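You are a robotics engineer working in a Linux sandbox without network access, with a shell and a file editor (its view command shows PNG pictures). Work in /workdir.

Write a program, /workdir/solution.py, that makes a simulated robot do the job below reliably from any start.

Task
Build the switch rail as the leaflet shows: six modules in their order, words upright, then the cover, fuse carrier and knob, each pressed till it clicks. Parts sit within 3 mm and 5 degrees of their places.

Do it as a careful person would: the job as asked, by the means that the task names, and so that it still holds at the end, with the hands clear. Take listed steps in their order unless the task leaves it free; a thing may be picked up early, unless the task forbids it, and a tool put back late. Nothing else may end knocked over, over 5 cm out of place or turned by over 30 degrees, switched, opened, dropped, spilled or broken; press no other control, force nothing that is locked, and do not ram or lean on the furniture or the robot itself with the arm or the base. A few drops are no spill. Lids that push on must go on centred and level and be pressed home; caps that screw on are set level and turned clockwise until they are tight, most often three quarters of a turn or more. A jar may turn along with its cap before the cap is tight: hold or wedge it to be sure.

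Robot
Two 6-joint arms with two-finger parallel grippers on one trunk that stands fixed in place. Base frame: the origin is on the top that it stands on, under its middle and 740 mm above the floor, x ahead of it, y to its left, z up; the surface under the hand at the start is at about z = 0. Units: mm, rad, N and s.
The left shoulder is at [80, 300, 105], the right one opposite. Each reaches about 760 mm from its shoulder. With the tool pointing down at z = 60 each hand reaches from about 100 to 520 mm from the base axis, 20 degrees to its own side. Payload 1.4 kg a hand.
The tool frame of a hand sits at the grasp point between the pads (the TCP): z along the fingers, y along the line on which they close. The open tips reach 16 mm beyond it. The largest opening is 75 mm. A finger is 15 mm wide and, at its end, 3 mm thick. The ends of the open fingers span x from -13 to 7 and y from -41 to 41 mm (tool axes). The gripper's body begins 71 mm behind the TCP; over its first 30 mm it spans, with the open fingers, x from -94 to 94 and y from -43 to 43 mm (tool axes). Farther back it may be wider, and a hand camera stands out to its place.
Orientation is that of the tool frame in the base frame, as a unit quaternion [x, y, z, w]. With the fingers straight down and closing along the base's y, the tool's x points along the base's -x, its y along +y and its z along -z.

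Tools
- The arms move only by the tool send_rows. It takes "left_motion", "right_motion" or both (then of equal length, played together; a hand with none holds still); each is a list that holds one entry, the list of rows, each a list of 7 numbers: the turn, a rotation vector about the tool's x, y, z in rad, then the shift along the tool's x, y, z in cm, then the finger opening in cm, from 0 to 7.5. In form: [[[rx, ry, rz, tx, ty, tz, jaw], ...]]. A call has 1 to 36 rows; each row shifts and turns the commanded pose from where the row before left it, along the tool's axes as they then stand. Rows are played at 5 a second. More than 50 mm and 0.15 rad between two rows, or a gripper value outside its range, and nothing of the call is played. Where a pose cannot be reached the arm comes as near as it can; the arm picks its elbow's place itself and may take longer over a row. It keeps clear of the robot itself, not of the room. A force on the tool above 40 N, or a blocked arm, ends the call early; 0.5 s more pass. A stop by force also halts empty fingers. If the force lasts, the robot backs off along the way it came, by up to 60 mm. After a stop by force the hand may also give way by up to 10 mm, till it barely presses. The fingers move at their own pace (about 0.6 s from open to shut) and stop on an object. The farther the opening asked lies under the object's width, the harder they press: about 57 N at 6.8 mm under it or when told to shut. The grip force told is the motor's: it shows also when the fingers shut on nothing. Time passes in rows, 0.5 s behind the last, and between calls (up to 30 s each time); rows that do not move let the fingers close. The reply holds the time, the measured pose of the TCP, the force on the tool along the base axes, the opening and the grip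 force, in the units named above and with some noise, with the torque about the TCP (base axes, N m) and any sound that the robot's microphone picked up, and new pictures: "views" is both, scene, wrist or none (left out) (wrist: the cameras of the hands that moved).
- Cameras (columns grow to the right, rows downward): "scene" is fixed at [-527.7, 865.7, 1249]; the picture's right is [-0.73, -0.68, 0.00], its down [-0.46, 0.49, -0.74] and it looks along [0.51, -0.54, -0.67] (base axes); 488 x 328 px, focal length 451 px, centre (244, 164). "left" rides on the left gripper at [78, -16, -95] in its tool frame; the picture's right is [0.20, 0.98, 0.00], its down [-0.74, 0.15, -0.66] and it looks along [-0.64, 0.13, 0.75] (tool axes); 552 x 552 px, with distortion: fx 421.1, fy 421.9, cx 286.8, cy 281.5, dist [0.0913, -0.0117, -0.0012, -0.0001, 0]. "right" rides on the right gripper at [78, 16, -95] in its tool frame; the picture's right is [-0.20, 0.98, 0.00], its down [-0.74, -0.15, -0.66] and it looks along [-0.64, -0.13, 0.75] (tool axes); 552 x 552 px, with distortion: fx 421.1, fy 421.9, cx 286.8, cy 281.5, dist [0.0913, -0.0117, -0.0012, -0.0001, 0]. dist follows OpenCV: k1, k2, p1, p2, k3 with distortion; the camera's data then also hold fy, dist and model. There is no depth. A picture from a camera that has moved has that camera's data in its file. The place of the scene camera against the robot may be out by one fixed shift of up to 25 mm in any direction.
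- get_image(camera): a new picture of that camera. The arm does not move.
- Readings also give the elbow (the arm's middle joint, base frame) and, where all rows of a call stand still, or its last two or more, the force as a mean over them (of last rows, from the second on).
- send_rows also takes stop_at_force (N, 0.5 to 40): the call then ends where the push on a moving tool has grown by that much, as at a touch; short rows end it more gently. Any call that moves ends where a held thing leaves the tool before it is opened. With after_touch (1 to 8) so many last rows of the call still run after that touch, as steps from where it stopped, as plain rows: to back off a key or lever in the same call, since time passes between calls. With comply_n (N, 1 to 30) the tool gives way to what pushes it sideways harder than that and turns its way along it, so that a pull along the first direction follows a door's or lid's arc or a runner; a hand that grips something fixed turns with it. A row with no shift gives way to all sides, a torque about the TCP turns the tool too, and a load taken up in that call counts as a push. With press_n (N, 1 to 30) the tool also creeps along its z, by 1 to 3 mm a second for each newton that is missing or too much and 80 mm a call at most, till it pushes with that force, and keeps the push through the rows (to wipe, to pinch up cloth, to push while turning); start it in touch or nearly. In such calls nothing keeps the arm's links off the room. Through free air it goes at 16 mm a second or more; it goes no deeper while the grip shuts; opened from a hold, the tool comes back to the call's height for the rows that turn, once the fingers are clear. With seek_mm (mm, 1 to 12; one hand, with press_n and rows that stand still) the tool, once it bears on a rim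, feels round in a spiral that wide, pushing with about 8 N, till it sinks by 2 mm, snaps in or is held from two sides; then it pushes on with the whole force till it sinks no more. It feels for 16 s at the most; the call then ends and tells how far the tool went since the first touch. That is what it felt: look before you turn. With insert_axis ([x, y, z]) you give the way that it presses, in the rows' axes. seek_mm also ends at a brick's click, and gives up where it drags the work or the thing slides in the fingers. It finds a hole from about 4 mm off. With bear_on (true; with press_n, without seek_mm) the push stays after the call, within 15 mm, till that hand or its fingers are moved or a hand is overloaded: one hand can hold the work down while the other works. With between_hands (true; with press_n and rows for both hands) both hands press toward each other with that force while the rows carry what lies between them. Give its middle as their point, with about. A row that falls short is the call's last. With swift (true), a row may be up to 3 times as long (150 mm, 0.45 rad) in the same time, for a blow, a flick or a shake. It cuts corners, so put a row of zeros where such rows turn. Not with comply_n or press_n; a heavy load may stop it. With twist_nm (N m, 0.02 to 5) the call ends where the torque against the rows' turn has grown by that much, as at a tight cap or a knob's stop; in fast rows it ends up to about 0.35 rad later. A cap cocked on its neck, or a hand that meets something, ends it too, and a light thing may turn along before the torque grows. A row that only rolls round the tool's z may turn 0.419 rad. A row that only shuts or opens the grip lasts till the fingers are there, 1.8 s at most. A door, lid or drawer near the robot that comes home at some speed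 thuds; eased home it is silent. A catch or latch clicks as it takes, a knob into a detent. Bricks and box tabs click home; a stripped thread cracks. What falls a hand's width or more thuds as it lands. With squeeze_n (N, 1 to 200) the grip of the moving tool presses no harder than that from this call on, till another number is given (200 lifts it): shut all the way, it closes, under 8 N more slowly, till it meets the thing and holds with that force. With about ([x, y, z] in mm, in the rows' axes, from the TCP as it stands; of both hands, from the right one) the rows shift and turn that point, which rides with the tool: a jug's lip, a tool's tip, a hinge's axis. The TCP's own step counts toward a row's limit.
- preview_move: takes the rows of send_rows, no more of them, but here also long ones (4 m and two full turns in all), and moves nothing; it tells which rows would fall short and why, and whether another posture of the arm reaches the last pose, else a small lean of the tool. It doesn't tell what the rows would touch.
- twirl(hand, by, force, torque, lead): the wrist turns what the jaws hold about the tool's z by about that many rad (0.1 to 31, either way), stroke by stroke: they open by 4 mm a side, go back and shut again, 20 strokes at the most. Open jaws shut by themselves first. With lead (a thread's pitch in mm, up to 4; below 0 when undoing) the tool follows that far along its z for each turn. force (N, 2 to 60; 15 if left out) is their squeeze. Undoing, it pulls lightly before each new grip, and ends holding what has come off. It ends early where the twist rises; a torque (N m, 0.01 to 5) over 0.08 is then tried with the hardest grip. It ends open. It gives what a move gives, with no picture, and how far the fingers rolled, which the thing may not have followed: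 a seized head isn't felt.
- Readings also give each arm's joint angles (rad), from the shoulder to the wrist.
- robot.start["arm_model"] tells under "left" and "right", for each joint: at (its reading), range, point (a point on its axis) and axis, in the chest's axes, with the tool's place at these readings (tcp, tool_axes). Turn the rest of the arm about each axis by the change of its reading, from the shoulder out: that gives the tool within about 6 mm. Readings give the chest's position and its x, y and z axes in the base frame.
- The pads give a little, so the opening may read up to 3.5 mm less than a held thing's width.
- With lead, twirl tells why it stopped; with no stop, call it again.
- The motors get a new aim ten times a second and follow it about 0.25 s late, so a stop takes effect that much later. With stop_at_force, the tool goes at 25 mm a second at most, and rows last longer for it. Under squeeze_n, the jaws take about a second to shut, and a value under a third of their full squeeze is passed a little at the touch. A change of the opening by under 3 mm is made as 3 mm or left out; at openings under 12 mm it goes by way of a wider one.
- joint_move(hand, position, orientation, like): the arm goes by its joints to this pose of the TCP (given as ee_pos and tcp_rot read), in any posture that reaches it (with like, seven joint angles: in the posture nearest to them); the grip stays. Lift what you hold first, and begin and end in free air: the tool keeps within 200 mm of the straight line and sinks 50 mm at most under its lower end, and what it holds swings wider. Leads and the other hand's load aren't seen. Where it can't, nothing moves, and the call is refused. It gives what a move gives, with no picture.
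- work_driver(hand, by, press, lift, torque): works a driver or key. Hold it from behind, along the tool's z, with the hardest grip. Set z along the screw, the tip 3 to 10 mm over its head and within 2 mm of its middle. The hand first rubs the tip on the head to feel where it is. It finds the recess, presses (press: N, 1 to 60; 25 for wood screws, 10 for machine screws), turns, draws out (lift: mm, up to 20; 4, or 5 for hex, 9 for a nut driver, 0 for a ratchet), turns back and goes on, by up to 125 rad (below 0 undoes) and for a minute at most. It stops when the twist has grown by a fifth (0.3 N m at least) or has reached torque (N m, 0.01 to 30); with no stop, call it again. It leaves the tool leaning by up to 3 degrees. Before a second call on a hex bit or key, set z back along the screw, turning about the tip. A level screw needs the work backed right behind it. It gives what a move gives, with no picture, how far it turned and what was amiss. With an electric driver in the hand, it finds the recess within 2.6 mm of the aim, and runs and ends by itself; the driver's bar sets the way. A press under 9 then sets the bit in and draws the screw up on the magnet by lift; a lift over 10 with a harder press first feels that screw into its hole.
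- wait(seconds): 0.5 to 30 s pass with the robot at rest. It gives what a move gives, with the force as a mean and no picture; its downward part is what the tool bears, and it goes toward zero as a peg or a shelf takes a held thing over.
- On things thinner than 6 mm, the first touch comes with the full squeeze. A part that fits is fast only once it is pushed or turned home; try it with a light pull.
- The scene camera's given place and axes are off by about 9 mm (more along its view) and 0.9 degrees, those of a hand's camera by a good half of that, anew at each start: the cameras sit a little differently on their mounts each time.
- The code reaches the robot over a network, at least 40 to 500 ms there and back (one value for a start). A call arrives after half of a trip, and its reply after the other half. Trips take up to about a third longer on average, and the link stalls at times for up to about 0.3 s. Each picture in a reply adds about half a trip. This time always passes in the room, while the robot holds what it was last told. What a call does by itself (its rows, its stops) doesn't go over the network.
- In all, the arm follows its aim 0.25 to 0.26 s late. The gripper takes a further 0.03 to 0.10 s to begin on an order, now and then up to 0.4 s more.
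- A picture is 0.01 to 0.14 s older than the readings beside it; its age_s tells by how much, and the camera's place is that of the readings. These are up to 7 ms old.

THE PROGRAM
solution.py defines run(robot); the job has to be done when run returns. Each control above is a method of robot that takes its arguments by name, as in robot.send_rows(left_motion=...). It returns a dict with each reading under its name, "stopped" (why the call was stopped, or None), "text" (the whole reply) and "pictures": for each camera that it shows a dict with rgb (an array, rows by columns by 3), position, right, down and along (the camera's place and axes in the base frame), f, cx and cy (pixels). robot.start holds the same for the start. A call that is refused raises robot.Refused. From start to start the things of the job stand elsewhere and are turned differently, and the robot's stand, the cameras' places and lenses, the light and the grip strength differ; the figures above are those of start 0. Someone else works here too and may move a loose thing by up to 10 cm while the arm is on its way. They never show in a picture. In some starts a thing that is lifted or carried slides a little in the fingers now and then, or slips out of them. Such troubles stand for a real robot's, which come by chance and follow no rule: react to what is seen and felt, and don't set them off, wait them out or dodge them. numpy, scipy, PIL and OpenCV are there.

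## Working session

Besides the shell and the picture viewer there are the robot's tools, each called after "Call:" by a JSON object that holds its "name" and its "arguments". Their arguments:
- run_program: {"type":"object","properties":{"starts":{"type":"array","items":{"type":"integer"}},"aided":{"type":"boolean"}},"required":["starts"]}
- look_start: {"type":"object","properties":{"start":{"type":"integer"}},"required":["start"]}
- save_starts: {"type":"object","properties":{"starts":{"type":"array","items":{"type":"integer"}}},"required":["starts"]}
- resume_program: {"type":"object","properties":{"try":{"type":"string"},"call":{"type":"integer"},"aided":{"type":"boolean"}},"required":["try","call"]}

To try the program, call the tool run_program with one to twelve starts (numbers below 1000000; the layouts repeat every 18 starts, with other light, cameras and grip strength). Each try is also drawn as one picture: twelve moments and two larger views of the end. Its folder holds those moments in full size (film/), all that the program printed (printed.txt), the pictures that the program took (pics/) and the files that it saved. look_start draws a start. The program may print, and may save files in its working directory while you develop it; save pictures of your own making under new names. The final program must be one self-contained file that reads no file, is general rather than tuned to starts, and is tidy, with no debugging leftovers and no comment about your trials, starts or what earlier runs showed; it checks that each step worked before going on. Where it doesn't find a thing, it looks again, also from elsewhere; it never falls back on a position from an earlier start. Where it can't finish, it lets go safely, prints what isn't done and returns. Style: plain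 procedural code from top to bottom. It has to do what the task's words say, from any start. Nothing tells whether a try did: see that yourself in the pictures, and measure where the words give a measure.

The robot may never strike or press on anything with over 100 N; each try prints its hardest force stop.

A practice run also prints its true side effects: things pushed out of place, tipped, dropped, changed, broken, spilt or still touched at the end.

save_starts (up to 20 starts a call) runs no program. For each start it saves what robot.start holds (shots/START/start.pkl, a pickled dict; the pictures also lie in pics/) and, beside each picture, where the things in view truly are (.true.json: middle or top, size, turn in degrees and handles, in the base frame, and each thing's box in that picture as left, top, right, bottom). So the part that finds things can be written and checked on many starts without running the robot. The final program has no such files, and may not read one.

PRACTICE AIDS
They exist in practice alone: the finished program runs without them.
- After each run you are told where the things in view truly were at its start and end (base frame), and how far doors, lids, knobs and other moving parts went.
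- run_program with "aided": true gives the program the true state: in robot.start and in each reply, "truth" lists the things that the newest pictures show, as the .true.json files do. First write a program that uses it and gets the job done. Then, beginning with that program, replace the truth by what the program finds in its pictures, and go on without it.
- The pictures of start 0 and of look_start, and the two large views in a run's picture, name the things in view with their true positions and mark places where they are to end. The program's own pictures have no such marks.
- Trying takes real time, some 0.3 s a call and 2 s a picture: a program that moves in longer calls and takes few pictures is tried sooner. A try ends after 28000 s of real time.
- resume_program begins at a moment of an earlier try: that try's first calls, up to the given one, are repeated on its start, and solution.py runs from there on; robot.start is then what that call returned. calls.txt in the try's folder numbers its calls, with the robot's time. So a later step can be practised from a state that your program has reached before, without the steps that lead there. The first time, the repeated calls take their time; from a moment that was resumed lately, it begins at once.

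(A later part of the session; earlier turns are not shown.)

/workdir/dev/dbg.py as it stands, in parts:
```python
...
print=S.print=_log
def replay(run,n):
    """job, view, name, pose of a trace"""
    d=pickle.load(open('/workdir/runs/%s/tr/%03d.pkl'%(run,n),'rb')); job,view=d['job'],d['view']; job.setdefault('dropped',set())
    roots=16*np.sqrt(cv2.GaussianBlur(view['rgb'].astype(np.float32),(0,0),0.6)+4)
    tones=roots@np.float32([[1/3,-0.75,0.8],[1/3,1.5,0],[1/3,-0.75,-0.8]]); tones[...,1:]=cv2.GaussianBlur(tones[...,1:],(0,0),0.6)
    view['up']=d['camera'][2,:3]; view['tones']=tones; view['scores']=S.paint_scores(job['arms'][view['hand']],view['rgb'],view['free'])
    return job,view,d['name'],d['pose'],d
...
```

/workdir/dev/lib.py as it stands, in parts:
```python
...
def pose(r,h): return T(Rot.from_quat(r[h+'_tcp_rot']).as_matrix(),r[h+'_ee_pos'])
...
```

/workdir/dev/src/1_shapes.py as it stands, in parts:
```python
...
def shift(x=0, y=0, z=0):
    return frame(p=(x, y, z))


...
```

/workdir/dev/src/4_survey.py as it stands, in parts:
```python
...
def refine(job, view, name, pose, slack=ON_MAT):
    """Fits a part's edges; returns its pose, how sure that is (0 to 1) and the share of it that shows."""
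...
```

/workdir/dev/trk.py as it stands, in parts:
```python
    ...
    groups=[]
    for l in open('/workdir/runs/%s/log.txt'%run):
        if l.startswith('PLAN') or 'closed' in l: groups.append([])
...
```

View /workdir/runs/047_start101/film.png

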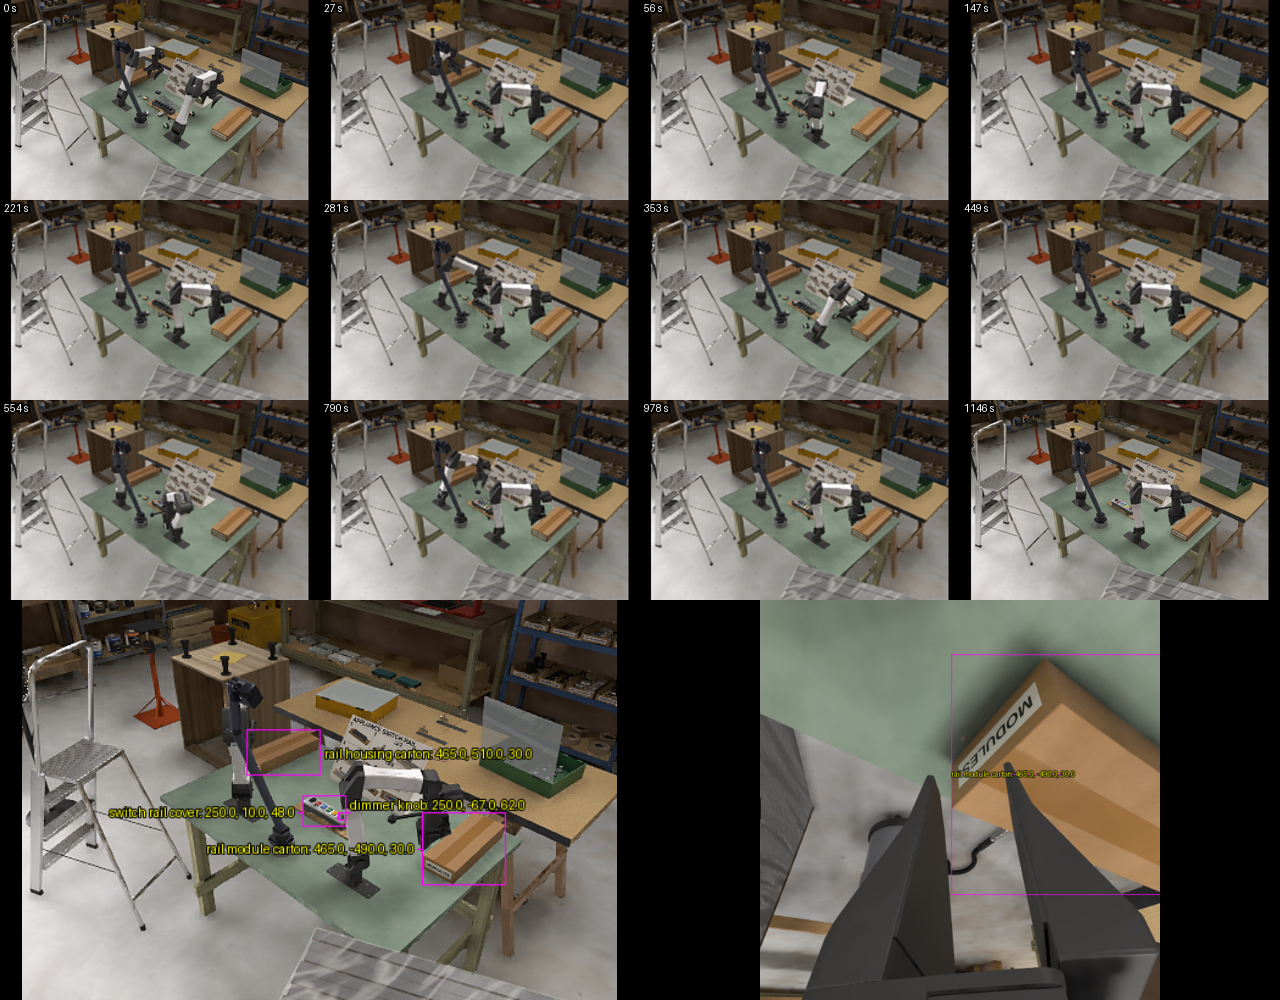

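Call:
{"name": "run_program", "arguments": {"starts": [103,104,105,106,107,108,109,110,111,112,113,114]}}

```text
start 103: the program ran to its end; ended at 1365 s after 503 calls; force stops 0; side effects: none; picture: runs/048_start103/film.png
truly, at the start (base frame, mm): white fuse module middle [482.0, -104.0, 17.0], turned 19.0 degrees; red oven module middle [410.0, -270.0, 14.0], turned -96.0 degrees; blue fridge module middle [190.0, -220.0, 14.0], turned 143.0 degrees; green washer module middle [203.0, -318.0, 14.0], turned -161.0 degrees; yellow hood module middle [226.0, -115.0, 14.0], turned 95.0 degrees; grey dimmer module middle [411.0, 89.0, 14.0], turned -3.0 degrees; switch rail cover middle [402.0, -79.0, 4.0], turned -92.0 degrees; black fuse carrier middle [407.0, -351.0, 10.0], turned 174.0 degrees; dimmer knob middle [247.0, 24.0, 9.0], turned -98.0 degrees; rail housing carton middle [515.0, 360.0, 30.0], turned -92.0 degrees; switch rail leaflet middle [618.0, -89.0, 133.0], turned -90.0 degrees; rail module carton middle [515.0, -640.0, 30.0], turned -88.0 degrees
truly, at the end (base frame, mm): white fuse module middle [300.0, -62.0, 36.0], turned 90.0 degrees; red oven module middle [300.0, -93.0, 40.0], turned -90.0 degrees; blue fridge module middle [300.0, -125.0, 40.0], turned -90.0 degrees; green washer module middle [300.0, -156.0, 40.0], turned -90.0 degrees; yellow hood module middle [300.0, -187.0, 40.0], turned -90.0 degrees; grey dimmer module middle [300.0, -218.0, 43.0], turned -90.0 degrees; switch rail cover middle [300.0, -140.0, 48.0], turned -90.0 degrees; black fuse carrier middle [300.0, -62.0, 55.0], turned -89.0 degrees; dimmer knob middle [300.0, -218.0, 62.0], turned 53.0 degrees; rail housing carton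 middle [515.0, 360.0, 30.0], turned -92.0 degrees; rail module carton middle [515.0, -640.0, 30.0], turned -88.0 degrees
All nine parts are fitted.
== setbacks 2 cpu 250 wall 2169

start 104: the program ran to its end; ended at 1538 s after 498 calls; force stops 0; side effects: none; picture: runs/048_start104/film.png
truly, at the start (base frame, mm): white fuse module middle [274.0, -280.0, 17.0], turned 72.0 degrees; red oven module middle [223.0, -171.0, 14.0], turned -21.0 degrees; blue fridge module middle [115.0, 82.0, 14.0], turned -129.0 degrees; green washer module middle [318.0, -124.0, 14.0], turned 118.0 degrees; yellow hood module middle [372.0, 360.0, 14.0], turned -87.0 degrees; grey dimmer module middle [287.0, 262.0, 14.0], turned 10.0 degrees; switch rail cover middle [397.0, 129.0, 4.0], turned -90.0 degrees; black fuse carrier middle [107.0, -165.0, 10.0], turned -6.0 degrees; dimmer knob middle [481.0, 285.0, 9.0], turned -68.0 degrees; rail module carton middle [515.0, -440.0, 30.0], turned -88.0 degrees; rail housing carton middle [515.0, 560.0, 30.0], turned -92.0 degrees; switch rail leaflet middle [624.0, 60.0, 133.0], turned -90.0 degrees
truly, at the end (base frame, mm): red oven module middle [300.0, 107.0, 40.0], turned -90.0 degrees; blue fridge module middle [300.0, 76.0, 40.0], turned -90.0 degrees; green washer module middle [300.0, 44.0, 40.0], turned -90.0 degrees; yellow hood module middle [300.0, 14.0, 40.0], turned -90.0 degrees; grey dimmer module middle [300.0, -17.0, 43.0], turned 90.0 degrees; switch rail cover middle [300.0, 60.0, 48.0], turned -90.0 degrees; black fuse carrier middle [300.0, 138.0, 55.0], turned -90.0 degrees; dimmer knob middle [300.0, -17.0, 62.0], turned -102.0 degrees; rail module carton middle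 [515.0, -440.0, 30.0], turned -88.0 degrees; rail housing carton middle [515.0, 560.0, 30.0], turned -92.0 degrees
All nine parts are fitted.
== setbacks 0 cpu 197 wall 2141

start 105: the program ran to its end; ended at 1526 s after 512 calls; force stops 0; side effects: none; picture: runs/048_start105/film.png
truly, at the start (base frame, mm): white fuse module middle [468.0, -205.0, 17.0], turned -151.0 degrees; red oven module middle [402.0, -228.0, 14.0], turned -87.0 degrees; blue fridge module middle [392.0, 181.0, 14.0], turned -175.0 degrees; green washer module middle [191.0, -180.0, 14.0], turned -3.0 degrees; yellow hood module middle [328.0, 255.0, 14.0], turned 70.0 degrees; switch rail cover middle [383.0, -59.0, 4.0], turned -90.0 degrees; black fuse carrier middle [217.0, -63.0, 10.0], turned -14.0 degrees; dimmer knob middle [470.0, -28.0, 9.0], turned -133.0 degrees; rail housing carton middle [515.0, 460.0, 30.0], turned -92.0 degrees; rail module carton middle [515.0, -540.0, 30.0], turned -88.0 degrees; switch rail leaflet middle [624.0, -40.0, 133.0], turned -90.0 degrees
truly, at the end (base frame, mm): white fuse module middle [300.0, 37.0, 37.0], turned -90.0 degrees; red oven module middle [300.0, 6.0, 40.0], turned -90.0 degrees; blue fridge module middle [300.0, -24.0, 40.0], turned -90.0 degrees; green washer module middle [300.0, -56.0, 40.0], turned -90.0 degrees; yellow hood module middle [300.0, -87.0, 40.0], turned -90.0 degrees; grey dimmer module middle [300.0, -117.0, 43.0], turned -90.0 degrees; switch rail cover middle [300.0, -40.0, 48.0], turned -90.0 degrees; black fuse carrier middle [300.0, 37.0, 55.0], turned -90.0 degrees; dimmer knob middle [300.0, -117.0, 62.0], turned -123.0 degrees; rail housing carton middle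 [515.0, 460.0, 30.0], turned -92.0 degrees; rail module carton middle [515.0, -540.0, 30.0], turned -88.0 degrees
All nine parts are fitted.
== setbacks 3 cpu 219 wall 2182

start 106: the program ran to its end; ended at 1391 s after 533 calls; force stops 0; side effects: none; picture: runs/048_start106/film.png
truly, at the start (base frame, mm): white fuse module middle [446.0, -270.0, 17.0], turned 105.0 degrees; red oven module middle [322.0, -267.0, 14.0], turned 30.0 degrees; blue fridge module middle [476.0, -113.0, 14.0], turned -15.0 degrees; green washer module middle [230.0, -69.0, 14.0], turned 159.0 degrees; yellow hood module middle [191.0, 3.0, 14.0], turned -134.0 degrees; switch rail cover middle [389.0, -36.0, 4.0], turned -84.0 degrees; black fuse carrier middle [328.0, -206.0, 10.0], turned 48.0 degrees; dimmer knob middle [136.0, 190.0, 9.0], turned -140.0 degrees; rail housing carton middle [515.0, 460.0, 30.0], turned -92.0 degrees; rail module carton middle [515.0, -540.0, 30.0], turned -88.0 degrees; switch rail leaflet middle [616.0, -3.0, 133.0], turned -91.0 degrees
truly, at the end (base frame, mm): white fuse module middle [300.0, 37.0, 37.0], turned 90.0 degrees; red oven module middle [300.0, 7.0, 40.0], turned -90.0 degrees; blue fridge module middle [300.0, -24.0, 40.0], turned -90.0 degrees; green washer module middle [300.0, -56.0, 40.0], turned -90.0 degrees; yellow hood module middle [300.0, -87.0, 40.0], turned -90.0 degrees; switch rail cover middle [300.0, -40.0, 48.0], turned -90.0 degrees; black fuse carrier middle [300.0, 37.0, 55.0], turned 90.0 degrees; dimmer knob middle [300.0, -118.0, 62.0], turned 169.0 degrees; rail housing carton middle [515.0, 460.0, 30.0], turned -92.0 degrees; rail module carton middle [515.0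, -540.0, 30.0], turned -88.0 degrees
All nine parts are fitted.
== setbacks 2 cpu 242 wall 2184

start 107: the program did not end by itself; ended at 225 s after 75 calls; force stops 0; side effects: none; picture: runs/048_start107/film.png
truly, at the start (base frame, mm): white fuse module middle [409.0, -251.0, 17.0], turned -135.0 degrees; red oven module middle [201.0, 100.0, 14.0], turned 135.0 degrees; blue fridge module middle [378.0, 176.0, 14.0], turned -3.0 degrees; green washer module middle [304.0, -243.0, 14.0], turned 6.0 degrees; yellow hood module middle [366.0, 81.0, 14.0], turned 153.0 degrees; grey dimmer module middle [288.0, 200.0, 14.0], turned 137.0 degrees; switch rail cover middle [435.0, -87.0, 4.0], turned -105.0 degrees; black fuse carrier middle [229.0, -66.0, 10.0], turned -7.0 degrees; dimmer knob middle [108.0, 99.0, 9.0], turned 6.0 degrees; rail housing carton middle [515.0, 460.0, 30.0], turned -92.0 degrees; rail module carton middle [515.0, -540.0, 30.0], turned -88.0 degrees; switch rail leaflet middle [613.0, -15.0, 133.0], turned -91.0 degrees
truly, at the end (base frame, mm): white fuse module middle [409.0, -251.0, 17.0], turned -135.0 degrees; red oven module middle [201.0, 100.0, 14.0], turned 135.0 degrees; blue fridge module middle [378.0, 176.0, 14.0], turned -3.0 degrees; green washer module middle [304.0, -243.0, 14.0], turned 6.0 degrees; yellow hood module middle [366.0, 81.0, 14.0], turned 153.0 degrees; grey dimmer module middle [288.0, 200.0, 14.0], turned 137.0 degrees; switch rail cover middle [435.0, -87.0, 4.0], turned -105.0 degrees; black fuse carrier middle [229.0, -66.0, 10.0], turned -7.0 degrees; dimmer knob middle [108.0, 99.0, 9.0], turned 6.0 degrees; rail housing carton middle [515.0, 460.0,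 30.0], turned -92.0 degrees

start 108: the program ran to its end; ended at 1387 s after 542 calls; force stops 0; side effects: none; picture: runs/048_start108/film.png
truly, at the start (base frame, mm): white fuse module middle [456.0, -266.0, 17.0], turned 50.0 degrees; red oven module middle [450.0, -163.0, 14.0], turned 17.0 degrees; blue fridge module middle [260.0, 226.0, 14.0], turned 5.0 degrees; green washer module middle [211.0, -106.0, 14.0], turned -11.0 degrees; yellow hood module middle [244.0, 155.0, 14.0], turned -127.0 degrees; grey dimmer module middle [376.0, 211.0, 14.0], turned 47.0 degrees; switch rail cover middle [379.0, 11.0, 4.0], turned -92.0 degrees; black fuse carrier middle [465.0, -365.0, 10.0], turned 142.0 degrees; dimmer knob middle [204.0, -45.0, 9.0], turned 8.0 degrees; rail housing carton middle [515.0, 360.0, 30.0], turned -92.0 degrees; switch rail leaflet middle [613.0, -86.0, 133.0], turned -88.0 degrees; rail module carton middle [515.0, -640.0, 30.0], turned -88.0 degrees
truly, at the end (base frame, mm): white fuse module middle [300.0, -62.0, 36.0], turned 90.0 degrees; red oven module middle [300.0, -93.0, 40.0], turned -90.0 degrees; blue fridge module middle [300.0, -125.0, 40.0], turned -90.0 degrees; green washer module middle [300.0, -156.0, 40.0], turned -90.0 degrees; yellow hood module middle [300.0, -187.0, 40.0], turned -90.0 degrees; grey dimmer module middle [300.0, -218.0, 43.0], turned 90.0 degrees; switch rail cover middle [300.0, -140.0, 48.0], turned -90.0 degrees; black fuse carrier middle [300.0, -62.0, 55.0], turned -89.0 degrees; dimmer knob middle [300.0, -218.0, 62.0], turned 77.0 degrees; rail housing carton middle [515.0, 360.0, 30.0], turned -92.0 degrees; rail module carton middle [515.0,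 -640.0, 30.0], turned -88.0 degrees
All nine parts are fitted.
== setbacks 3 cpu 243 wall 2195

start 109: the program ran to its end; ended at 2394 s after 1144 calls; force stops 1, the hardest at 42 N; side effects: none; picture: runs/048_start109/film.png
truly, at the start (base frame, mm): white fuse module middle [200.0, -219.0, 17.0], turned -67.0 degrees; red oven module middle [339.0, -268.0, 14.0], turned 97.0 degrees; blue fridge module middle [378.0, 190.0, 14.0], turned -49.0 degrees; green washer module middle [271.0, -337.0, 14.0], turned -115.0 degrees; yellow hood module middle [319.0, 55.0, 14.0], turned -169.0 degrees; grey dimmer module middle [187.0, 20.0, 14.0], turned -99.0 degrees; switch rail cover middle [343.0, -113.0, 4.0], turned -86.0 degrees; black fuse carrier middle [159.0, -64.0, 10.0], turned 84.0 degrees; dimmer knob middle [240.0, 182.0, 9.0], turned -106.0 degrees; rail module carton middle [465.0, -490.0, 30.0], turned -88.0 degrees; switch rail leaflet middle [551.0, -121.0, 133.0], turned -97.0 degrees; rail housing carton middle [465.0, 510.0, 30.0], turned -92.0 degrees
truly, at the end (base frame, mm): red oven module middle [250.0, 56.0, 40.0], turned -90.0 degrees; blue fridge module middle [250.0, 26.0, 40.0], turned -90.0 degrees; green washer module middle [250.0, -6.0, 40.0], turned -90.0 degrees; yellow hood module middle [250.0, -36.0, 40.0], turned -90.0 degrees; grey dimmer module middle [250.0, -67.0, 43.0], turned -90.0 degrees; switch rail cover middle [380.0, 75.0, 4.0], turned -90.0 degrees; black fuse carrier middle [193.0, -48.0, 8.0], turned 28.0 degrees; rail module carton middle [465.0, -490.0, 30.0], turned -88.0 degrees
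Giving up: the cover could not be fitted.
Not fitted: cover, fuse carrier, knob.
== setbacks 28 cpu 295 wall 3201

start 110: the program ran to its end; ended at 1514 s after 520 calls; force stops 0; side effects: none; picture: runs/048_start110/film.png
truly, at the start (base frame, mm): white fuse module middle [230.0, -385.0, 17.0], turned 93.0 degrees; red oven module middle [149.0, -65.0, 14.0], turned 157.0 degrees; blue fridge module middle [214.0, 60.0, 14.0], turned -71.0 degrees; green washer module middle [484.0, -57.0, 14.0], turned 26.0 degrees; yellow hood module middle [392.0, 68.0, 14.0], turned -2.0 degrees; grey dimmer module middle [93.0, 85.0, 14.0], turned -77.0 degrees; switch rail cover middle [464.0, -212.0, 4.0], turned -88.0 degrees; black fuse carrier middle [362.0, -127.0, 10.0], turned 0.0 degrees; dimmer knob middle [392.0, 209.0, 9.0], turned -66.0 degrees; rail housing carton middle [515.0, 460.0, 30.0], turned -92.0 degrees; rail module carton middle [515.0, -540.0, 30.0], turned -88.0 degrees; switch rail leaflet middle [624.0, -40.0, 133.0], turned -90.0 degrees
truly, at the end (base frame, mm): red oven module middle [300.0, 7.0, 40.0], turned -90.0 degrees; blue fridge module middle [300.0, -25.0, 40.0], turned -90.0 degrees; green washer module middle [300.0, -56.0, 40.0], turned -90.0 degrees; yellow hood module middle [300.0, -87.0, 40.0], turned -90.0 degrees; switch rail cover middle [300.0, -40.0, 48.0], turned 90.0 degrees; dimmer knob middle [300.0, -117.0, 62.0], turned -27.0 degrees; rail housing carton middle [515.0, 460.0, 30.0], turned -92.0 degrees; rail module carton middle [515.0, -540.0, 30.0], turned -88.0 degrees
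All nine parts are fitted.
== setbacks 0 cpu 235 wall 2243

start 111: the program ran to its end; ended at 1409 s after 511 calls; force stops 0; side effects: none; picture: runs/048_start111/film.png
truly, at the start (base frame, mm): white fuse module middle [381.0, -259.0, 17.0], turned 132.0 degrees; blue fridge module middle [405.0, 213.0, 14.0], turned -147.0 degrees; green washer module middle [190.0, 131.0, 14.0], turned -170.0 degrees; yellow hood module middle [248.0, 247.0, 14.0], turned -103.0 degrees; grey dimmer module middle [279.0, 419.0, 14.0], turned 75.0 degrees; switch rail cover middle [438.0, 51.0, 4.0], turned 97.0 degrees; black fuse carrier middle [205.0, 56.0, 10.0], turned 42.0 degrees; dimmer knob middle [200.0, 362.0, 9.0], turned -27.0 degrees; rail module carton middle [515.0, -440.0, 30.0], turned -88.0 degrees; rail housing carton middle [515.0, 560.0, 30.0], turned -92.0 degrees; switch rail leaflet middle [624.0, 60.0, 133.0], turned -90.0 degrees
truly, at the end (base frame, mm): red oven module middle [300.0, 107.0, 40.0], turned -90.0 degrees; blue fridge module middle [300.0, 76.0, 40.0], turned -90.0 degrees; green washer module middle [300.0, 45.0, 40.0], turned -90.0 degrees; yellow hood module middle [300.0, 14.0, 40.0], turned -90.0 degrees; grey dimmer module middle [300.0, -18.0, 43.0], turned 90.0 degrees; switch rail cover middle [300.0, 60.0, 48.0], turned 90.0 degrees; black fuse carrier middle [300.0, 138.0, 55.0], turned 90.0 degrees; dimmer knob middle [300.0, -18.0, 62.0], turned -46.0 degrees; rail module carton middle [515.0, -440.0, 30.0], turned -88.0 degrees; rail housing carton middle [515.0, 560.0, 30.0], turned -92.0 degrees
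==  carton [10.8 6.1 0.1]
All nine parts are fitted.
== setbacks 1 cpu 252 wall 2232

start 112: the program ran to its end; ended at 1554 s after 533 calls; force stops 0; side effects: none; picture: runs/048_start112/film.png
truly, at the start (base frame, mm): white fuse module middle [170.0, -84.0, 17.0], turned -179.0 degrees; red oven module middle [265.0, -336.0, 14.0], turned -35.0 degrees; blue fridge module middle [345.0, -228.0, 14.0], turned 83.0 degrees; green washer module middle [338.0, -346.0, 14.0], turned -4.0 degrees; yellow hood module middle [242.0, 218.0, 14.0], turned -112.0 degrees; switch rail cover middle [428.0, -300.0, 4.0], turned -90.0 degrees; black fuse carrier middle [147.0, -219.0, 10.0], turned -138.0 degrees; dimmer knob middle [51.0, 144.0, 9.0], turned -6.0 degrees; rail housing carton middle [465.0, 410.0, 30.0], turned -92.0 degrees; switch rail leaflet middle [574.0, -90.0, 133.0], turned -90.0 degrees; rail module carton middle [465.0, -590.0, 30.0], turned -88.0 degrees
truly, at the end (base frame, mm): green washer module middle [250.0, -106.0, 40.0], turned -90.0 degrees; yellow hood module middle [250.0, -136.0, 40.0], turned -90.0 degrees; switch rail cover middle [250.0, -90.0, 48.0], turned -90.0 degrees; dimmer knob middle [250.0, -168.0, 62.0], turned -37.0 degrees; rail housing carton middle [465.0, 410.0, 30.0], turned -92.0 degrees; rail module carton middle [465.0, -590.0, 30.0], turned -88.0 degrees
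All nine parts are fitted.
== setbacks 5 cpu 236 wall 2075

start 113: the program ran to its end; ended at 1331 s after 481 calls; force stops 0; side effects: none; picture: runs/048_start113/film.png
truly, at the start (base frame, mm): white fuse module middle [407.0, -464.0, 17.0], turned 103.0 degrees; red oven module middle [155.0, -446.0, 14.0], turned -132.0 degrees; blue fridge module middle [342.0, 129.0, 14.0], turned -7.0 degrees; green washer module middle [390.0, -341.0, 14.0], turned -117.0 degrees; yellow hood module middle [192.0, -174.0, 14.0], turned -47.0 degrees; grey dimmer module middle [95.0, 89.0, 14.0], turned -52.0 degrees; switch rail cover middle [429.0, -84.0, 4.0], turned 78.0 degrees; black fuse carrier middle [279.0, -312.0, 10.0], turned 8.0 degrees; dimmer knob middle [212.0, -56.0, 9.0], turned 98.0 degrees; rail housing carton middle [515.0, 360.0, 30.0], turned -92.0 degrees; switch rail leaflet middle [603.0, -236.0, 133.0], turned -88.0 degrees; rail module carton middle [515.0, -640.0, 30.0], turned -88.0 degrees
truly, at the end (base frame, mm): red oven module middle [300.0, -93.0, 40.0], turned -90.0 degrees; blue fridge module middle [300.0, -125.0, 40.0], turned -90.0 degrees; green washer module middle [300.0, -156.0, 40.0], turned -90.0 degrees; yellow hood module middle [300.0, -187.0, 40.0], turned -90.0 degrees; grey dimmer module middle [300.0, -218.0, 43.0], turned -90.0 degrees; switch rail cover middle [300.0, -140.0, 48.0], turned 90.0 degrees; black fuse carrier middle [300.0, -62.0, 55.0], turned 90.0 degrees; dimmer knob middle [300.0, -218.0, 62.0], turned 77.0 degrees; rail housing carton middle [515.0, 360.0, 30.0], turned -92.0 degrees; rail module carton middle [515.0, -640.0, 30.0], turned -88.0 degrees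; switch rail leaflet middle [603.0, -236.0, 133.0], turned -88.0 degrees
All nine parts are fitted.
== setbacks 1 cpu 213 wall 2073

start 114: the program ran to its end; ended at 1592 s after 572 calls; force stops 0; side effects: none; picture: runs/048_start114/film.png
truly, at the start (base frame, mm): white fuse module middle [335.0, -371.0, 17.0], turned 97.0 degrees; red oven module middle [139.0, -191.0, 14.0], turned -43.0 degrees; blue fridge module middle [401.0, 138.0, 14.0], turned -19.0 degrees; green washer module middle [316.0, -305.0, 14.0], turned -15.0 degrees; yellow hood module middle [368.0, -12.0, 14.0], turned 99.0 degrees; grey dimmer module middle [271.0, 322.0, 14.0], turned -91.0 degrees; switch rail cover middle [466.0, -101.0, 4.0], turned 89.0 degrees; black fuse carrier middle [383.0, -108.0, 10.0], turned -10.0 degrees; dimmer knob middle [483.0, 238.0, 9.0], turned -91.0 degrees; rail module carton middle [515.0, -490.0, 30.0], turned -88.0 degrees; rail housing carton middle [515.0, 510.0, 30.0], turned -92.0 degrees; switch rail leaflet middle [624.0, 10.0, 133.0], turned -90.0 degrees
truly, at the end (base frame, mm): white fuse module middle [300.0, 88.0, 37.0], turned -90.0 degrees; red oven module middle [300.0, 57.0, 40.0], turned -90.0 degrees; blue fridge module middle [300.0, 26.0, 40.0], turned -90.0 degrees; green washer module middle [300.0, -5.0, 40.0], turned -90.0 degrees; yellow hood module middle [300.0, -37.0, 40.0], turned -90.0 degrees; grey dimmer module middle [300.0, -68.0, 43.0], turned -90.0 degrees; switch rail cover middle [300.0, 10.0, 48.0], turned 90.0 degrees; black fuse carrier middle [301.0, 88.0, 55.0], turned -90.0 degrees; dimmer knob middle [300.0, -68.0, 62.0], turned 74.0 degrees; rail module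 carton middle [515.0, -490.0, 30.0], turned -88.0 degrees; rail housing carton middle [515.0, 510.0, 30.0], turned -92.0 degrees
All nine parts are fitted.
== setbacks 1 cpu 329 wall 2356
```

```bash
cd /workdir; cat runs/048_start107/printed.txt | tail; cat runs/048_start107/log.txt | tail; tail -3 runs/048_start107/calls.txt; ls -la --time-style=full-iso runs/048_start107 | head -12; free -m; dmesg 2>/dev/null | tail -5; cat /sys/fs/cgroup/memory.max /sys/fs/cgroup/memory.events /sys/fs/cgroup/memory.peak 2>/dev/null
```

```text
    rail fit 0.41 [300. -38.]
    leaflet fit [29890, 29923, 29925] [217.28  27.3   -4.57] 66
    carton fit [21197, 21193, 21155] [212.67 503.81  -4.74] 55
    carton fit [17449, 17434, 17436] [ 214.1  -502.11    6.54] 60
    cover fit 0.57 [438. -89.]
  1 t224 l blue f spot sure=0.85 shown=1 at=[396.1 175.5 10.8] label=blue fridge module
  2 t224 l grey d spot sure=0.87 shown=1 at=[271.1 216.1 10.8] label=grey dimmer module
  3 t224 l red ov spot sure=0.60 shown=1 at=[186.9 112.0 11.0] label=red oven module
  4 t224 l knob spot sure=0.61 shown=1 at=[107.4 97.6 -0.1] label=knob
  5 t224 l white  spot sure=0.78 shown=0.56 at=[346.5 87.2 10.8] label=white fuse module
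73 220.7 s send_rows
74 224.5 s send_rows
75 224.6 s get_image
total 1616
drwxr-xr-x   5 agent agent    4096 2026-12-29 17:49:07.655354675 +0000 .
drwxr-xr-x 111 agent agent    4096 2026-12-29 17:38:23.867383587 +0000 ..
-rw-r--r--   1 agent agent    1514 1970-01-01 00:00:00.000000000 +0000 calls.txt
drwxr-xr-x   2 agent agent    4096 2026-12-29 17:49:06.731354716 +0000 film
-rw-r--r--   1 agent agent 1618326 1970-01-01 00:00:00.000000000 +0000 film.png
-rw-r--r--   1 agent agent     675 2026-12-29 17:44:38.423366766 +0000 log.txt
drwxr-xr-x   2 agent agent    4096 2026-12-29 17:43:21.667988312 +0000 pics
-rw-r--r--   1 agent agent       0 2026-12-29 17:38:23.318969190 +0000 printed.txt
-rw-r--r--   1 agent agent     203 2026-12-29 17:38:23.031792592 +0000 solution.py
drwxr-xr-x   2 agent agent    4096 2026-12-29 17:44:38.495366762 +0000 tr
               total        used        free      shared  buff/cache   available
Mem:            3984         382        3337          13         522        3601
Swap:              0           0           0
```

```bash
cd /workdir; n=$(grep -n "checkpoint c5" runs/048_start109/log.txt | cut -d: -f1); tail -n +$n runs/048_start109/log.txt | grep -v checkpoint | cut -c1-170 | head -75; grep "Trying" runs/048_start109/log.txt | cut -c1-90| sort | uniq -c
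```

```text
PLAN cover right 58 72 tilt 0 [ 342.9  -116.55] -> seat c2.1
121 t1203 r cover track sure=0.62 shown=1 moved=[0.4 -7.3 -3.0 -0.2 0.3 0.3]
122 t1208 r cover track sure=0.72 shown=0.96 moved=[0.2 -0.4 0.1 -0.1 0.1 -0.1]
123 t1217 r cover track sure=0.60 shown=0.85 moved=[0.2 -0.4 0.2 0.0 0.1 -0.1]
    closed 57.0 [-0.59 -0.42 -0.73  0.15 -0.12 -0.1 ]
124 t1232 r cover load edges=0.74 e0=0.74 e1=0.72 paints=0.77 moved=[-0.1 -0.0 -0.1 0.0 -0.0 -0.0] w=57.00
125 t1234 r cover steady edges=0.75 moved=[-0.0 0.0 0.0 -0.0 0.0 -0.0] w=57.00
126 t1234 r rail rail ag=0.65 moved=[0.5 0.8 0.2 0.2 -0.6 0.1] part=[-0.5 0.4 38.8 -0.4 0.2 -0.0]
127 t1236 r cover steady edges=0.74 moved=[0.0 0.0 0.0 -0.0 0.0 -0.0] w=57.00
    probe [0. 0.] [ 0.29  0.77 11.65] [0.93, 2.45, 5.38]
    probe [ 0.   -0.25] [ 0.11 -0.29  9.3 ] [0.56, 1.93, 4.15]
    probe [-0.5  0. ] [-0.26  0.21  9.7 ] [0.82, 2.12, 3.98]
    probe [-0.5  -0.75] [ 0.28 -0.22  9.45] [0.7, 2.76, 3.99]
    probe [-1.  -0.5] [-0.59 -1.4   9.63] [1.01, 2.3, 4.63]
    probe [-1.25  0.25] [-0.76  0.53  9.08] [0.06, 0.9, 4.61]
128 t1276 r cover load edges=0.74 e0=0.29 e1=0.41 paints=0.71 moved=[-0.1 -0.1 -0.3 0.0 5.2 -0.1] w=57.00
129 t1280 r cover steady edges=0.72 moved=[0.0 0.0 0.0 -0.0 0.0 -0.0] w=57.00
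130 t1280 r rail rail ag=0.61 moved=[0.2 -0.8 2.5 -0.3 0.6 -0.1] part=[-0.9 0.8 38.1 1.4 0.5 -0.7]
131 t1282 r cover steady edges=0.71 moved=[0.0 0.0 0.0 -0.0 0.0 -0.0] w=57.00
    probe [0. 0.] [ 0.05 -0.41  9.48] [-0.09, 0.37, 4.68]
    probe [0.   0.25] [ 0.79 -0.22  9.7 ] [-0.12, 0.5, 3.94]
    probe [-0.25  0.5 ] [-0.09  0.14  9.12] [0.57, 1.66, 4.25]
    probe [-0.5   0.75] [0.42 0.05 9.52] [0.78, 1.77, 4.59]
    probe [-1.    0.25] [ 0.16 -0.05  9.25] [-0.04, 1.2, 4.83]
    probe [-1.   0.5] [-0.4  -0.25  9.52] [0.3, 1.45, 4.25]
132 t1320 r cover load edges=0.69 e0=0.49 e1=0.69 paints=0.70 moved=[0.1 0.1 -0.3 0.2 1.5 0.0] w=57.00
133 t1323 r cover steady edges=0.66 moved=[0.0 0.0 0.0 -0.0 0.0 -0.0] w=57.00
134 t1323 r rail rail ag=0.65 moved=[-0.1 -0.7 3.0 -0.5 0.7 -0.0] part=[-0.9 0.8 38.8 0.6 0.4 -0.5]
135 t1327 r cover steady edges=0.65 moved=[-0.0 0.0 0.0 -0.0 0.0 0.0] w=57.00
    probe [0. 0.] [0.12 0.08 8.88] [0.02, 1.59, 4.12]
    probe [-0.25 -0.25] [ 0.95 -1.19  9.25] [0.56, 1.47, 3.97]
    probe [-0.5  0. ] [ 0.05 -0.3   9.3 ] [0.54, 1.54, 4.38]
    probe [-0.5  0.5] [ 0.59 -1.15  9.05] [0.01, 1.26, 4.94]
    probe [-0.75  0.5 ] [-0.73  1.62  8.48] [0.26, 0.76, 4.19]
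    probe [-0.75  0.  ] [ 0.58 -0.57  8.99] [0.55, 1.14, 4.76]
136 t1370 r cover load edges=0.67 e0=0.51 e1=0.67 paints=0.69 moved=[0.1 0.0 -0.2 0.1 1.1 0.0] w=57.00
137 t1373 r cover steady edges=0.65 moved=[0.0 0.0 0.0 -0.0 0.0 -0.0] w=57.00
138 t1373 r rail rail ag=0.62 moved=[0.4 -0.1 1.9 0.2 0.5 0.1] part=[-0.3 0.7 40.3 0.3 -0.1 -0.8]
139 t1376 r cover steady edges=0.67 moved=[0.0 0.0 0.0 -0.0 0.0 0.0] w=57.00
    probe [0. 0.] [0.   0.23 9.53] [-0.02, 1.59, 4.56]
    probe [ 0.   -0.25] [0.12 0.16 9.84] [0.59, 2.05, 4.83]
    probe [-0.25 -0.75] [-0.55  0.11  9.57] [0.02, 0.38, 4.29]
    probe [ 0.5  -0.75] [-0.41 -0.45  9.69] [-0.09, 1.21, 3.47]
    probe [ 1.  -0.5] [ 1.98 -1.57  9.92] [-0.25, -0.22, 2.97]
    probe [ 1.   -0.25] [ 1.27 -0.75  9.97] [-0.11, 1.3, 4.35]
140 t1415 r cover load edges=0.64 e0=0.35 e1=0.64 paints=0.68 moved=[-0.1 0.1 -0.0 0.1 2.2 0.1] w=57.00
141 t1419 r cover steady edges=0.66 moved=[0.0 0.0 0.0 -0.0 0.0 -0.0] w=57.00
142 t1419 r rail rail ag=0.59 moved=[0.8 0.2 1.4 0.4 0.2 -0.1] part=[-1.1 -0.1 40.0 0.1 -0.0 -0.3]
143 t1421 r cover steady edges=0.65 moved=[0.0 0.0 0.0 -0.0 0.0 -0.0] w=57.00
    probe [0. 0.] [-0.57 -0.68 11.28] [0.18, 0.48, 4.72]
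    probe [0.25 0.25] [-0.2   0.53 10.29] [-0.05, 1.38, 4.0]
    probe [0.5 0. ] [ 0.68 -0.54 10.44] [0.17, 0.83, 4.36]
    probe [0.25 0.25] [0.14 0.22 9.98] [-0.08, 0.66, 4.86]
    probe [-1.    0.25] [-0.51  0.14 10.16] [0.41, 1.32, 4.19]
    probe [1.   0.75] [ 0.4   0.77 10.19] [0.07, 1.27, 3.98]
Trying again: the cover does not go into its seat.
    t1480 None stopped in row 3 (right hand): the force on the tool changed by as much as was asked; the commanded pose now l [-1.3, -0.8, -0.2]
    put [ 0.38  1.61 -1.97  0.66 -0.26 -0.18] [-1.3, -0.8, -0.2]
PLAN cover right 58 72 tilt 0 [ 350.38 -178.39] -> seat c2.5
144 t1485 r cover track sure=0.77 shown=0.94 moved=[-0.3 -0.0 -2.8 0.5 0.3 0.2]
145 t1487 r cover track sure=0.75 shown=0.97 moved=[0.8 -1.2 0.1 0.2 0.2 -0.3]
146 t1490 r cover track sure=0.67 shown=0.87 moved=[-0.0 0.2 -0.0 0.1 -0.1 0.1]
    closed 57.0 [ 0.06  0.26 -0.79  0.19  0.2  -0.15]
147 t1501 r cover load edges=0.70 e0=0.70 e1=0.75 paints=0.78 moved=[0.1 -0.0 0.1 0.0 0.0 -0.2] w=57.00
148 t1503 r cover steady edges=0.75 moved=[0.0 0.0 0.0 0.0 0.0 -0.0] w=57.00
149 t1503 r rail rail ag=0.70 moved=[0.6 0.3 0.3 0.5 0.1 0.1] part=[-0.9 -1.5 36.6 0.0 -0.4 -0.8]
150 t1506 r cover steady edges=0.70 moved=[0.0 -0.0 0.0 0.0 0.0 -0.0] w=57.00
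    probe [0. 0.] [ 0.6  -0.83 11.34] [-0.26, 0.71, 4.77]
    probe [0.   0.25] [-0.57  0.22  9.39] [-0.02, 0.72, 3.21]
    probe [0.25 0.25] [-0.76  0.43  9.23] [0.52, 2.22, 3.56]
    probe [0.5  0.25] [-0.04  0.28  8.97] [0.13, 1.37, 3.25]
    probe [0.75 0.25] [-0.04 -0.16  8.91] [0.18, 1.29, 3.82]
    probe [1.  0.5] [0.59 0.66 9.2 ] [0.45, 2.91, 5.16]
151 t1544 r cover load edges=0.70 e0=0.26 e1=0.38 paints=0.74 moved=[0.0 -0.1 -0.3 0.1 5.6 -0.0] w=57.00
152 t1547 r cover steady edges=0.67 moved=[-0.0 0.0 0.0 -0.0 0.0 -0.0] w=57.00
      1 Trying again: the cover did not come along.
      1 Trying again: the cover does not click.
      2 Trying again: the cover does not go into its seat.
      2 Trying again: the right hand did not get there (it fell short).
      1 Trying again: the right hand did not get there (stopped in row 5 (right hand): the held th
      1 Trying again: the seat of the cover does not show clearly.
     20 Trying again: there is no way to take the cover where it lies.
```

```bash
cd /workdir/dev; R=../runs/048_start109/tr; python3 zoom.py 2 1 276 $R/122.pkl $R/124.pkl $R/126.pkl $R/127.pkl
```

```text
(no output)
```

View /workdir/dev/v/a.png

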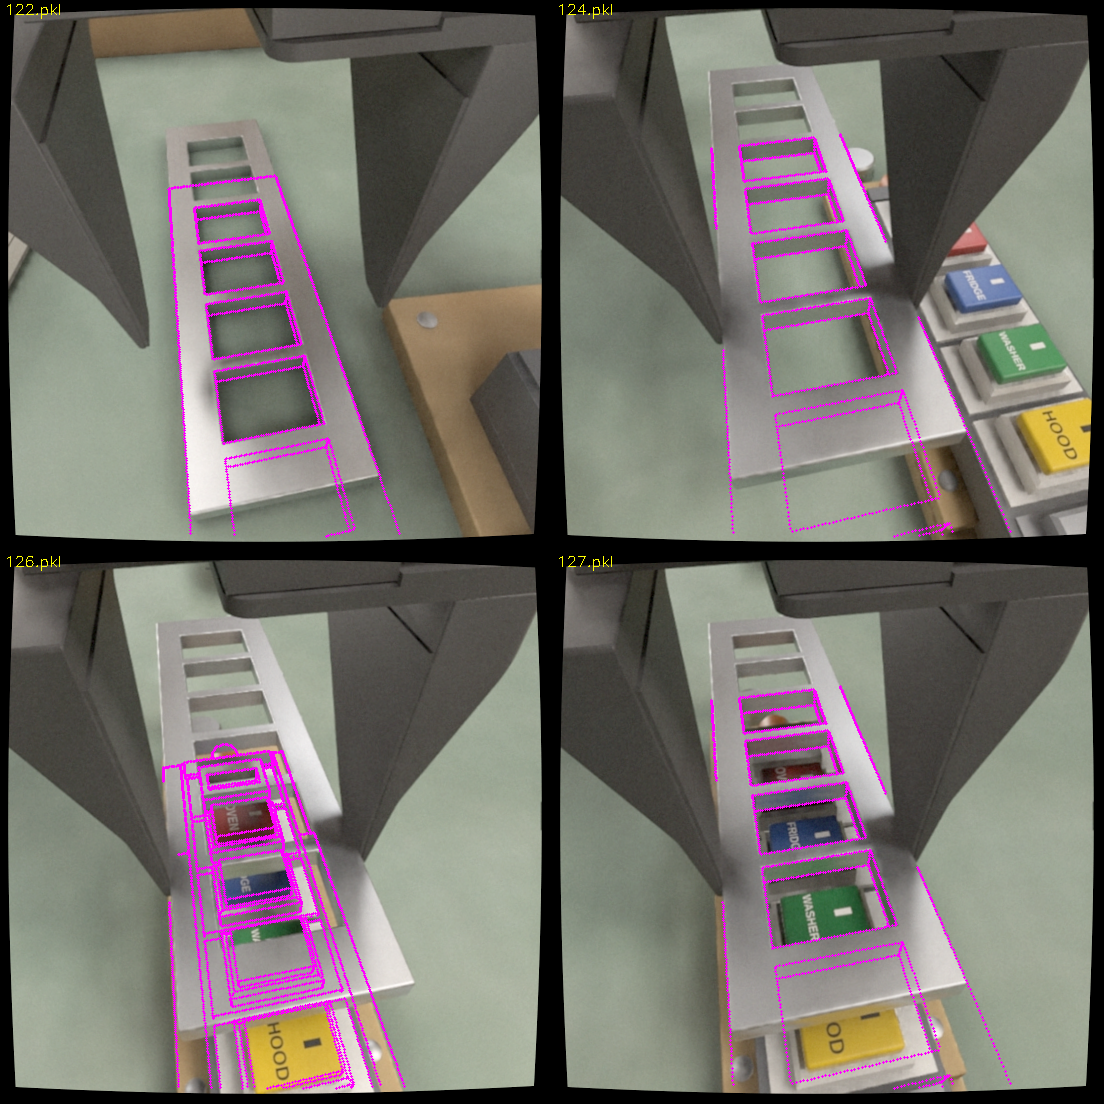

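```bash
cd /workdir/dev; grep -v "probe\|steady\|checkpoint\|rail rail\| load " ../runs/048_start109/log.txt | tail -n 100 | cut -c1-170 | head -62; cat > t71.py <<'E'
from dbg import *
from builtins import print
import glob,re,sys
for run in sys.argv[1:]:
    L=[l for l in open('/workdir/runs/%s/log.txt'%run) if re.search(r' cover (track|stock)',l)][:4]
    for l in L:
        n=int(l.split()[0]); job,view,name,pose,d=replay(run,n); t0=time.time()
        f=[S.refine(job,view,name,pose@S.shift(31*k),S.NEAR_MAT) for k in range(-3,4)]
        print(run[-3:],n,d['tag'],' '.join('%.2f'%x[1] for x in f),'%.1fs'%(time.time()-t0))
E
python3 t71.py 048_start109 048_start103 048_start104 048_start105 048_start106 048_start110 048_start112
```

```text
Trying again: the seat of the cover does not show clearly.
    t1904 None stopped in row 3 (right hand): the force on the tool changed by as much as was asked; the commanded pose now l [-1.0, -0.9, -0.3]
    put [ 0.21  0.27 -3.27  0.36 -0.24  0.05] [-1.0, -0.9, -0.3]
PLAN cover right 5 19 tilt 0 [ 350.21 -179.73] -> (array([ 260., -255.]), np.float64(1.0)) c1.0
185 t1916 r cover track sure=0.48 shown=1 moved=[-0.2 -1.0 -3.0 0.2 0.4 0.2]
186 t1918 r cover track sure=0.50 shown=1 moved=[0.6 -1.7 -0.1 0.1 0.1 -0.2]
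187 t1921 r cover track sure=0.51 shown=1 moved=[-0.0 0.5 0.2 -0.3 0.1 -0.1]
    closed 4.7 [ 0.24 -0.19  1.01  0.15 -0.14 -0.1 ]
    t1936 None stopped in row 3 (right hand): the force on the tool changed by as much as was asked; the commanded pose now l [-0.6, -0.5, 0.9]
    put [ 0.15 -0.4  -2.09 -0.22 -0.2   0.2 ] [-0.6, -0.5, 0.9]
189 t1939 r cover track sure=0.49 shown=1 moved=[0.3 0.1 -1.7 0.1 0.3 0.3]
PLAN cover right 58 72 tilt 0 [ 260.43 -255.26] -> seat c0.0
190 t1946 r cover track sure=0.48 shown=1 moved=[0.3 -1.1 -2.1 -0.1 -0.0 0.0]
191 t1949 r cover track sure=0.51 shown=0.88 moved=[0.4 -0.5 -0.0 0.1 -0.2 0.1]
    closed 57.0 [ 0.53 -0.16 -0.11 -0.09 -0.07 -0.61]
    SHORT ['right hand out of reach, approached as far as the arm can: row 3 (row 3: joint 4 at its end (1 is at the shoulder); short by 11.0 mm and 0.035 rad)'] [ 1.26  
Trying again: the right hand did not get there (it fell short).
    SHORT ['right hand out of reach, approached as far as the arm can: row 3 (row 3: joint 4 at its end (1 is at the shoulder); short by 23.0 mm and 0.07 rad)'] [ 1.21  0
Trying again: the right hand did not get there (it fell short).
    t2070 None stopped in row 5 (right hand): the held thing left the tool; the commanded pose is now the measured one [-1.4, -2.1, -1.0]
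Trying again: the right hand did not get there (stopped in row 5 (right hand): the held thing left the tool; the commanded pose is now the measured one).
    SLIP cover at [294.32  11.2  197.37] after 119.7 s
202 t2075 r cover hunt sure=0.80 shown=1 at=[174.2 -29.1 35.3] up=[0.3 -0.1 0.9]
203 t2082 r cover stock sure=0.64 shown=1 moved=[-0.9 1.1 0.8 0.1 -0.3 -0.1]
PLAN cover left 58 72 tilt 23 [174.82 -28.01] -> seat c5.1
204 t2104 l cover track sure=0.83 shown=0.44 moved=[0.1 -3.3 -0.2 -0.4 -0.4 -0.2]
205 t2104 l knob stock sure=0.57 shown=0.95 moved=[-0.6 -4.9 1.2 0.2 -0.4 5.0]
    closed 57.0 [ 0.15 -0.35 -0.49  0.37  0.06  0.32]
    t2113 None stopped in row 4 (left hand): the held thing left the tool; the commanded pose is now the measured one [0.2, 0.1, 0.3]
Trying again: the cover did not come along.
    SLIP cover at [184.62 -19.99  91.94] after 3.3 s
206 t2132 r fuse c stock sure=0.27 shown=1 moved=[2.2 -10.9 -0.0 0.0 -0.0 34.6]
207 t2132 r knob spot sure=0.49 shown=1 at=[103.5 -75.8 13.7] label=knob
208 t2132 r cover hunt sure=0.89 shown=1 at=[190.3 -18.0 44.2] up=[0.3 -0.1 0.9]
209 t2148 r cover stock sure=0.88 shown=1 moved=[0.1 0.2 -0.2 -0.0 -0.2 -0.0]
210 t2148 r fuse c spot sure=0.74 shown=0.51 at=[185.0 -52.4 7.9] label=fuse carrier
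PLAN cover left 58 72 tilt 9 [191.86 -17.71] -> (array([380., 135.]), np.float64(1.0)) c1.4
211 t2168 l cover track sure=0.81 shown=1 moved=[-0.5 -1.0 0.1 -0.3 -0.4 0.0]
212 t2170 l cover track sure=0.83 shown=1 moved=[-0.4 -0.2 -0.2 -0.1 0.0 -0.1]
213 t2174 l cover track sure=0.82 shown=1 moved=[-0.4 -0.0 -0.1 0.4 0.2 0.1]
    closed 57.0 [ 0.93  0.22  0.6  -0.44  0.25 -0.05]
    t2188 None stopped in row 3 (left hand): the force on the tool changed by as much as was asked; the commanded pose now li [-0.9, 0.3, -0.7]
    put [-0.46 -1.59 -1.24 -0.44  0.25  0.07] [-0.9, 0.3, -0.7]
215 t2192 l cover track sure=0.88 shown=1 moved=[1.4 1.7 -1.3 -0.1 -0.1 0.3]
PLAN cover left 58 72 tilt 0 [380.97 135.09] -> seat c0.0
216 t2202 l cover track sure=0.95 shown=0.99 moved=[-1.4 -1.9 -1.7 -0.3 0.2 -0.3]
217 t2204 l cover track sure=0.93 shown=0.93 moved=[-0.2 0.1 -0.1 -0.0 -0.0 0.0]
218 t2208 l cover track sure=0.81 shown=0.73 moved=[0.5 0.7 0.5 0.2 0.1 0.2]
    closed 57.0 [ 0.56 -0.19 -0.68  0.11  0.24 -0.04]
    slid [-0.4   0.06 -1.1 ]
    pressed 20 [250.43  10.35  63.11] [-0.1, -3.6, 19.9]
    pressed 30 [249.73  12.13  59.79] [-0.3, -3.8, 29.7]
    t2237 None stopped in row 9 (left hand): the force on the tool passed its limit at 42 N (the readings are from after the  [-0.2, -1.4, 14.5]
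    pushed [250.04  10.33  62.43] [-0.2, -1.4, 14.5]
    down [ 0.36  0.04 -2.58  0.7  -1.59  0.01]
    t2256 None stopped in row 3 (left hand): the force on the tool changed by as much as was asked; the commanded pose now li [-1.1, 1.9, 0.3]
    put [-0.18 -0.17 -0.9   0.06 -0.31  0.08] [-1.1, 1.9, 0.3]
Trying again: the cover does not click.
Trying again: there is no way to take the cover where it lies.
223 t2283 r cover stock sure=0.92 shown=1 moved=[3.4 0.3 -0.4 0.6 0.1 0.1]
Trying again: there is no way to take the cover where it lies.
224 t2288 r cover stock sure=0.92 shown=1 moved=[0.5 -0.2 -0.3 0.6 0.1 -0.0]
109 20 stock 0.45 0.60 0.69 0.93 0.65 0.56 0.48 0.5s
109 108 stock 0.84 0.90 0.68 0.47 0.32 0.20 0.11 0.5s
109 121 track 0.81 0.94 0.69 0.62 0.59 0.52 0.42 0.5s
109 122 track 0.80 0.94 0.74 0.72 0.68 0.62 0.54 0.5s
103 19 stock 0.42 0.50 0.65 0.91 0.60 0.53 0.47 0.7s
103 126 track 0.84 0.84 0.88 0.96 0.79 0.64 0.59 0.7s
103 127 track 0.83 0.85 0.88 0.96 0.79 0.64 0.59 0.5s
103 128 track 0.00 0.87 0.89 0.96 0.96 0.79 0.75 0.4s
104 17 stock 0.70 0.75 0.82 0.97 0.78 0.70 0.63 0.4s
104 120 track 0.50 0.57 0.75 0.97 0.88 0.86 0.85 0.4s
104 121 track 0.52 0.58 0.75 0.97 0.88 0.85 0.85 0.6s
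104 122 track 0.76 0.77 0.91 0.91 0.86 0.88 0.00 0.4s
105 16 stock 0.49 0.61 0.72 0.97 0.91 0.86 0.82 0.5s
105 126 track 0.84 0.87 0.91 0.98 0.76 0.58 0.51 0.4s
105 127 track 0.85 0.87 0.90 0.98 0.77 0.61 0.57 0.5s
105 129 track 0.00 0.90 0.91 0.98 0.93 0.80 0.80 0.5s
106 20 stock 0.38 0.49 0.65 0.94 0.66 0.53 0.46 0.7s
106 130 track 0.84 0.88 0.89 0.97 0.76 0.56 0.48 0.6s
106 131 track 0.85 0.86 0.90 0.97 0.75 0.57 0.50 0.6s
106 132 track 0.00 0.88 0.89 0.94 0.89 0.74 0.72 0.5s
110 17 stock 0.51 0.61 0.71 0.90 0.77 0.72 0.67 0.5s
110 115 track 0.38 0.51 0.68 0.92 0.79 0.76 0.75 0.6s
110 116 track 0.39 0.52 0.70 0.90 0.83 0.78 0.77 0.5s
110 117 track 0.51 0.54 0.66 0.84 0.79 0.00 0.00 0.6s
112 21 stock 0.36 0.50 0.68 0.96 0.67 0.53 0.45 0.9s
112 136 track 0.84 0.86 0.90 0.97 0.75 0.53 0.42 0.8s
112 137 track 0.00 0.90 0.92 0.95 0.87 0.71 0.67 0.5s
```

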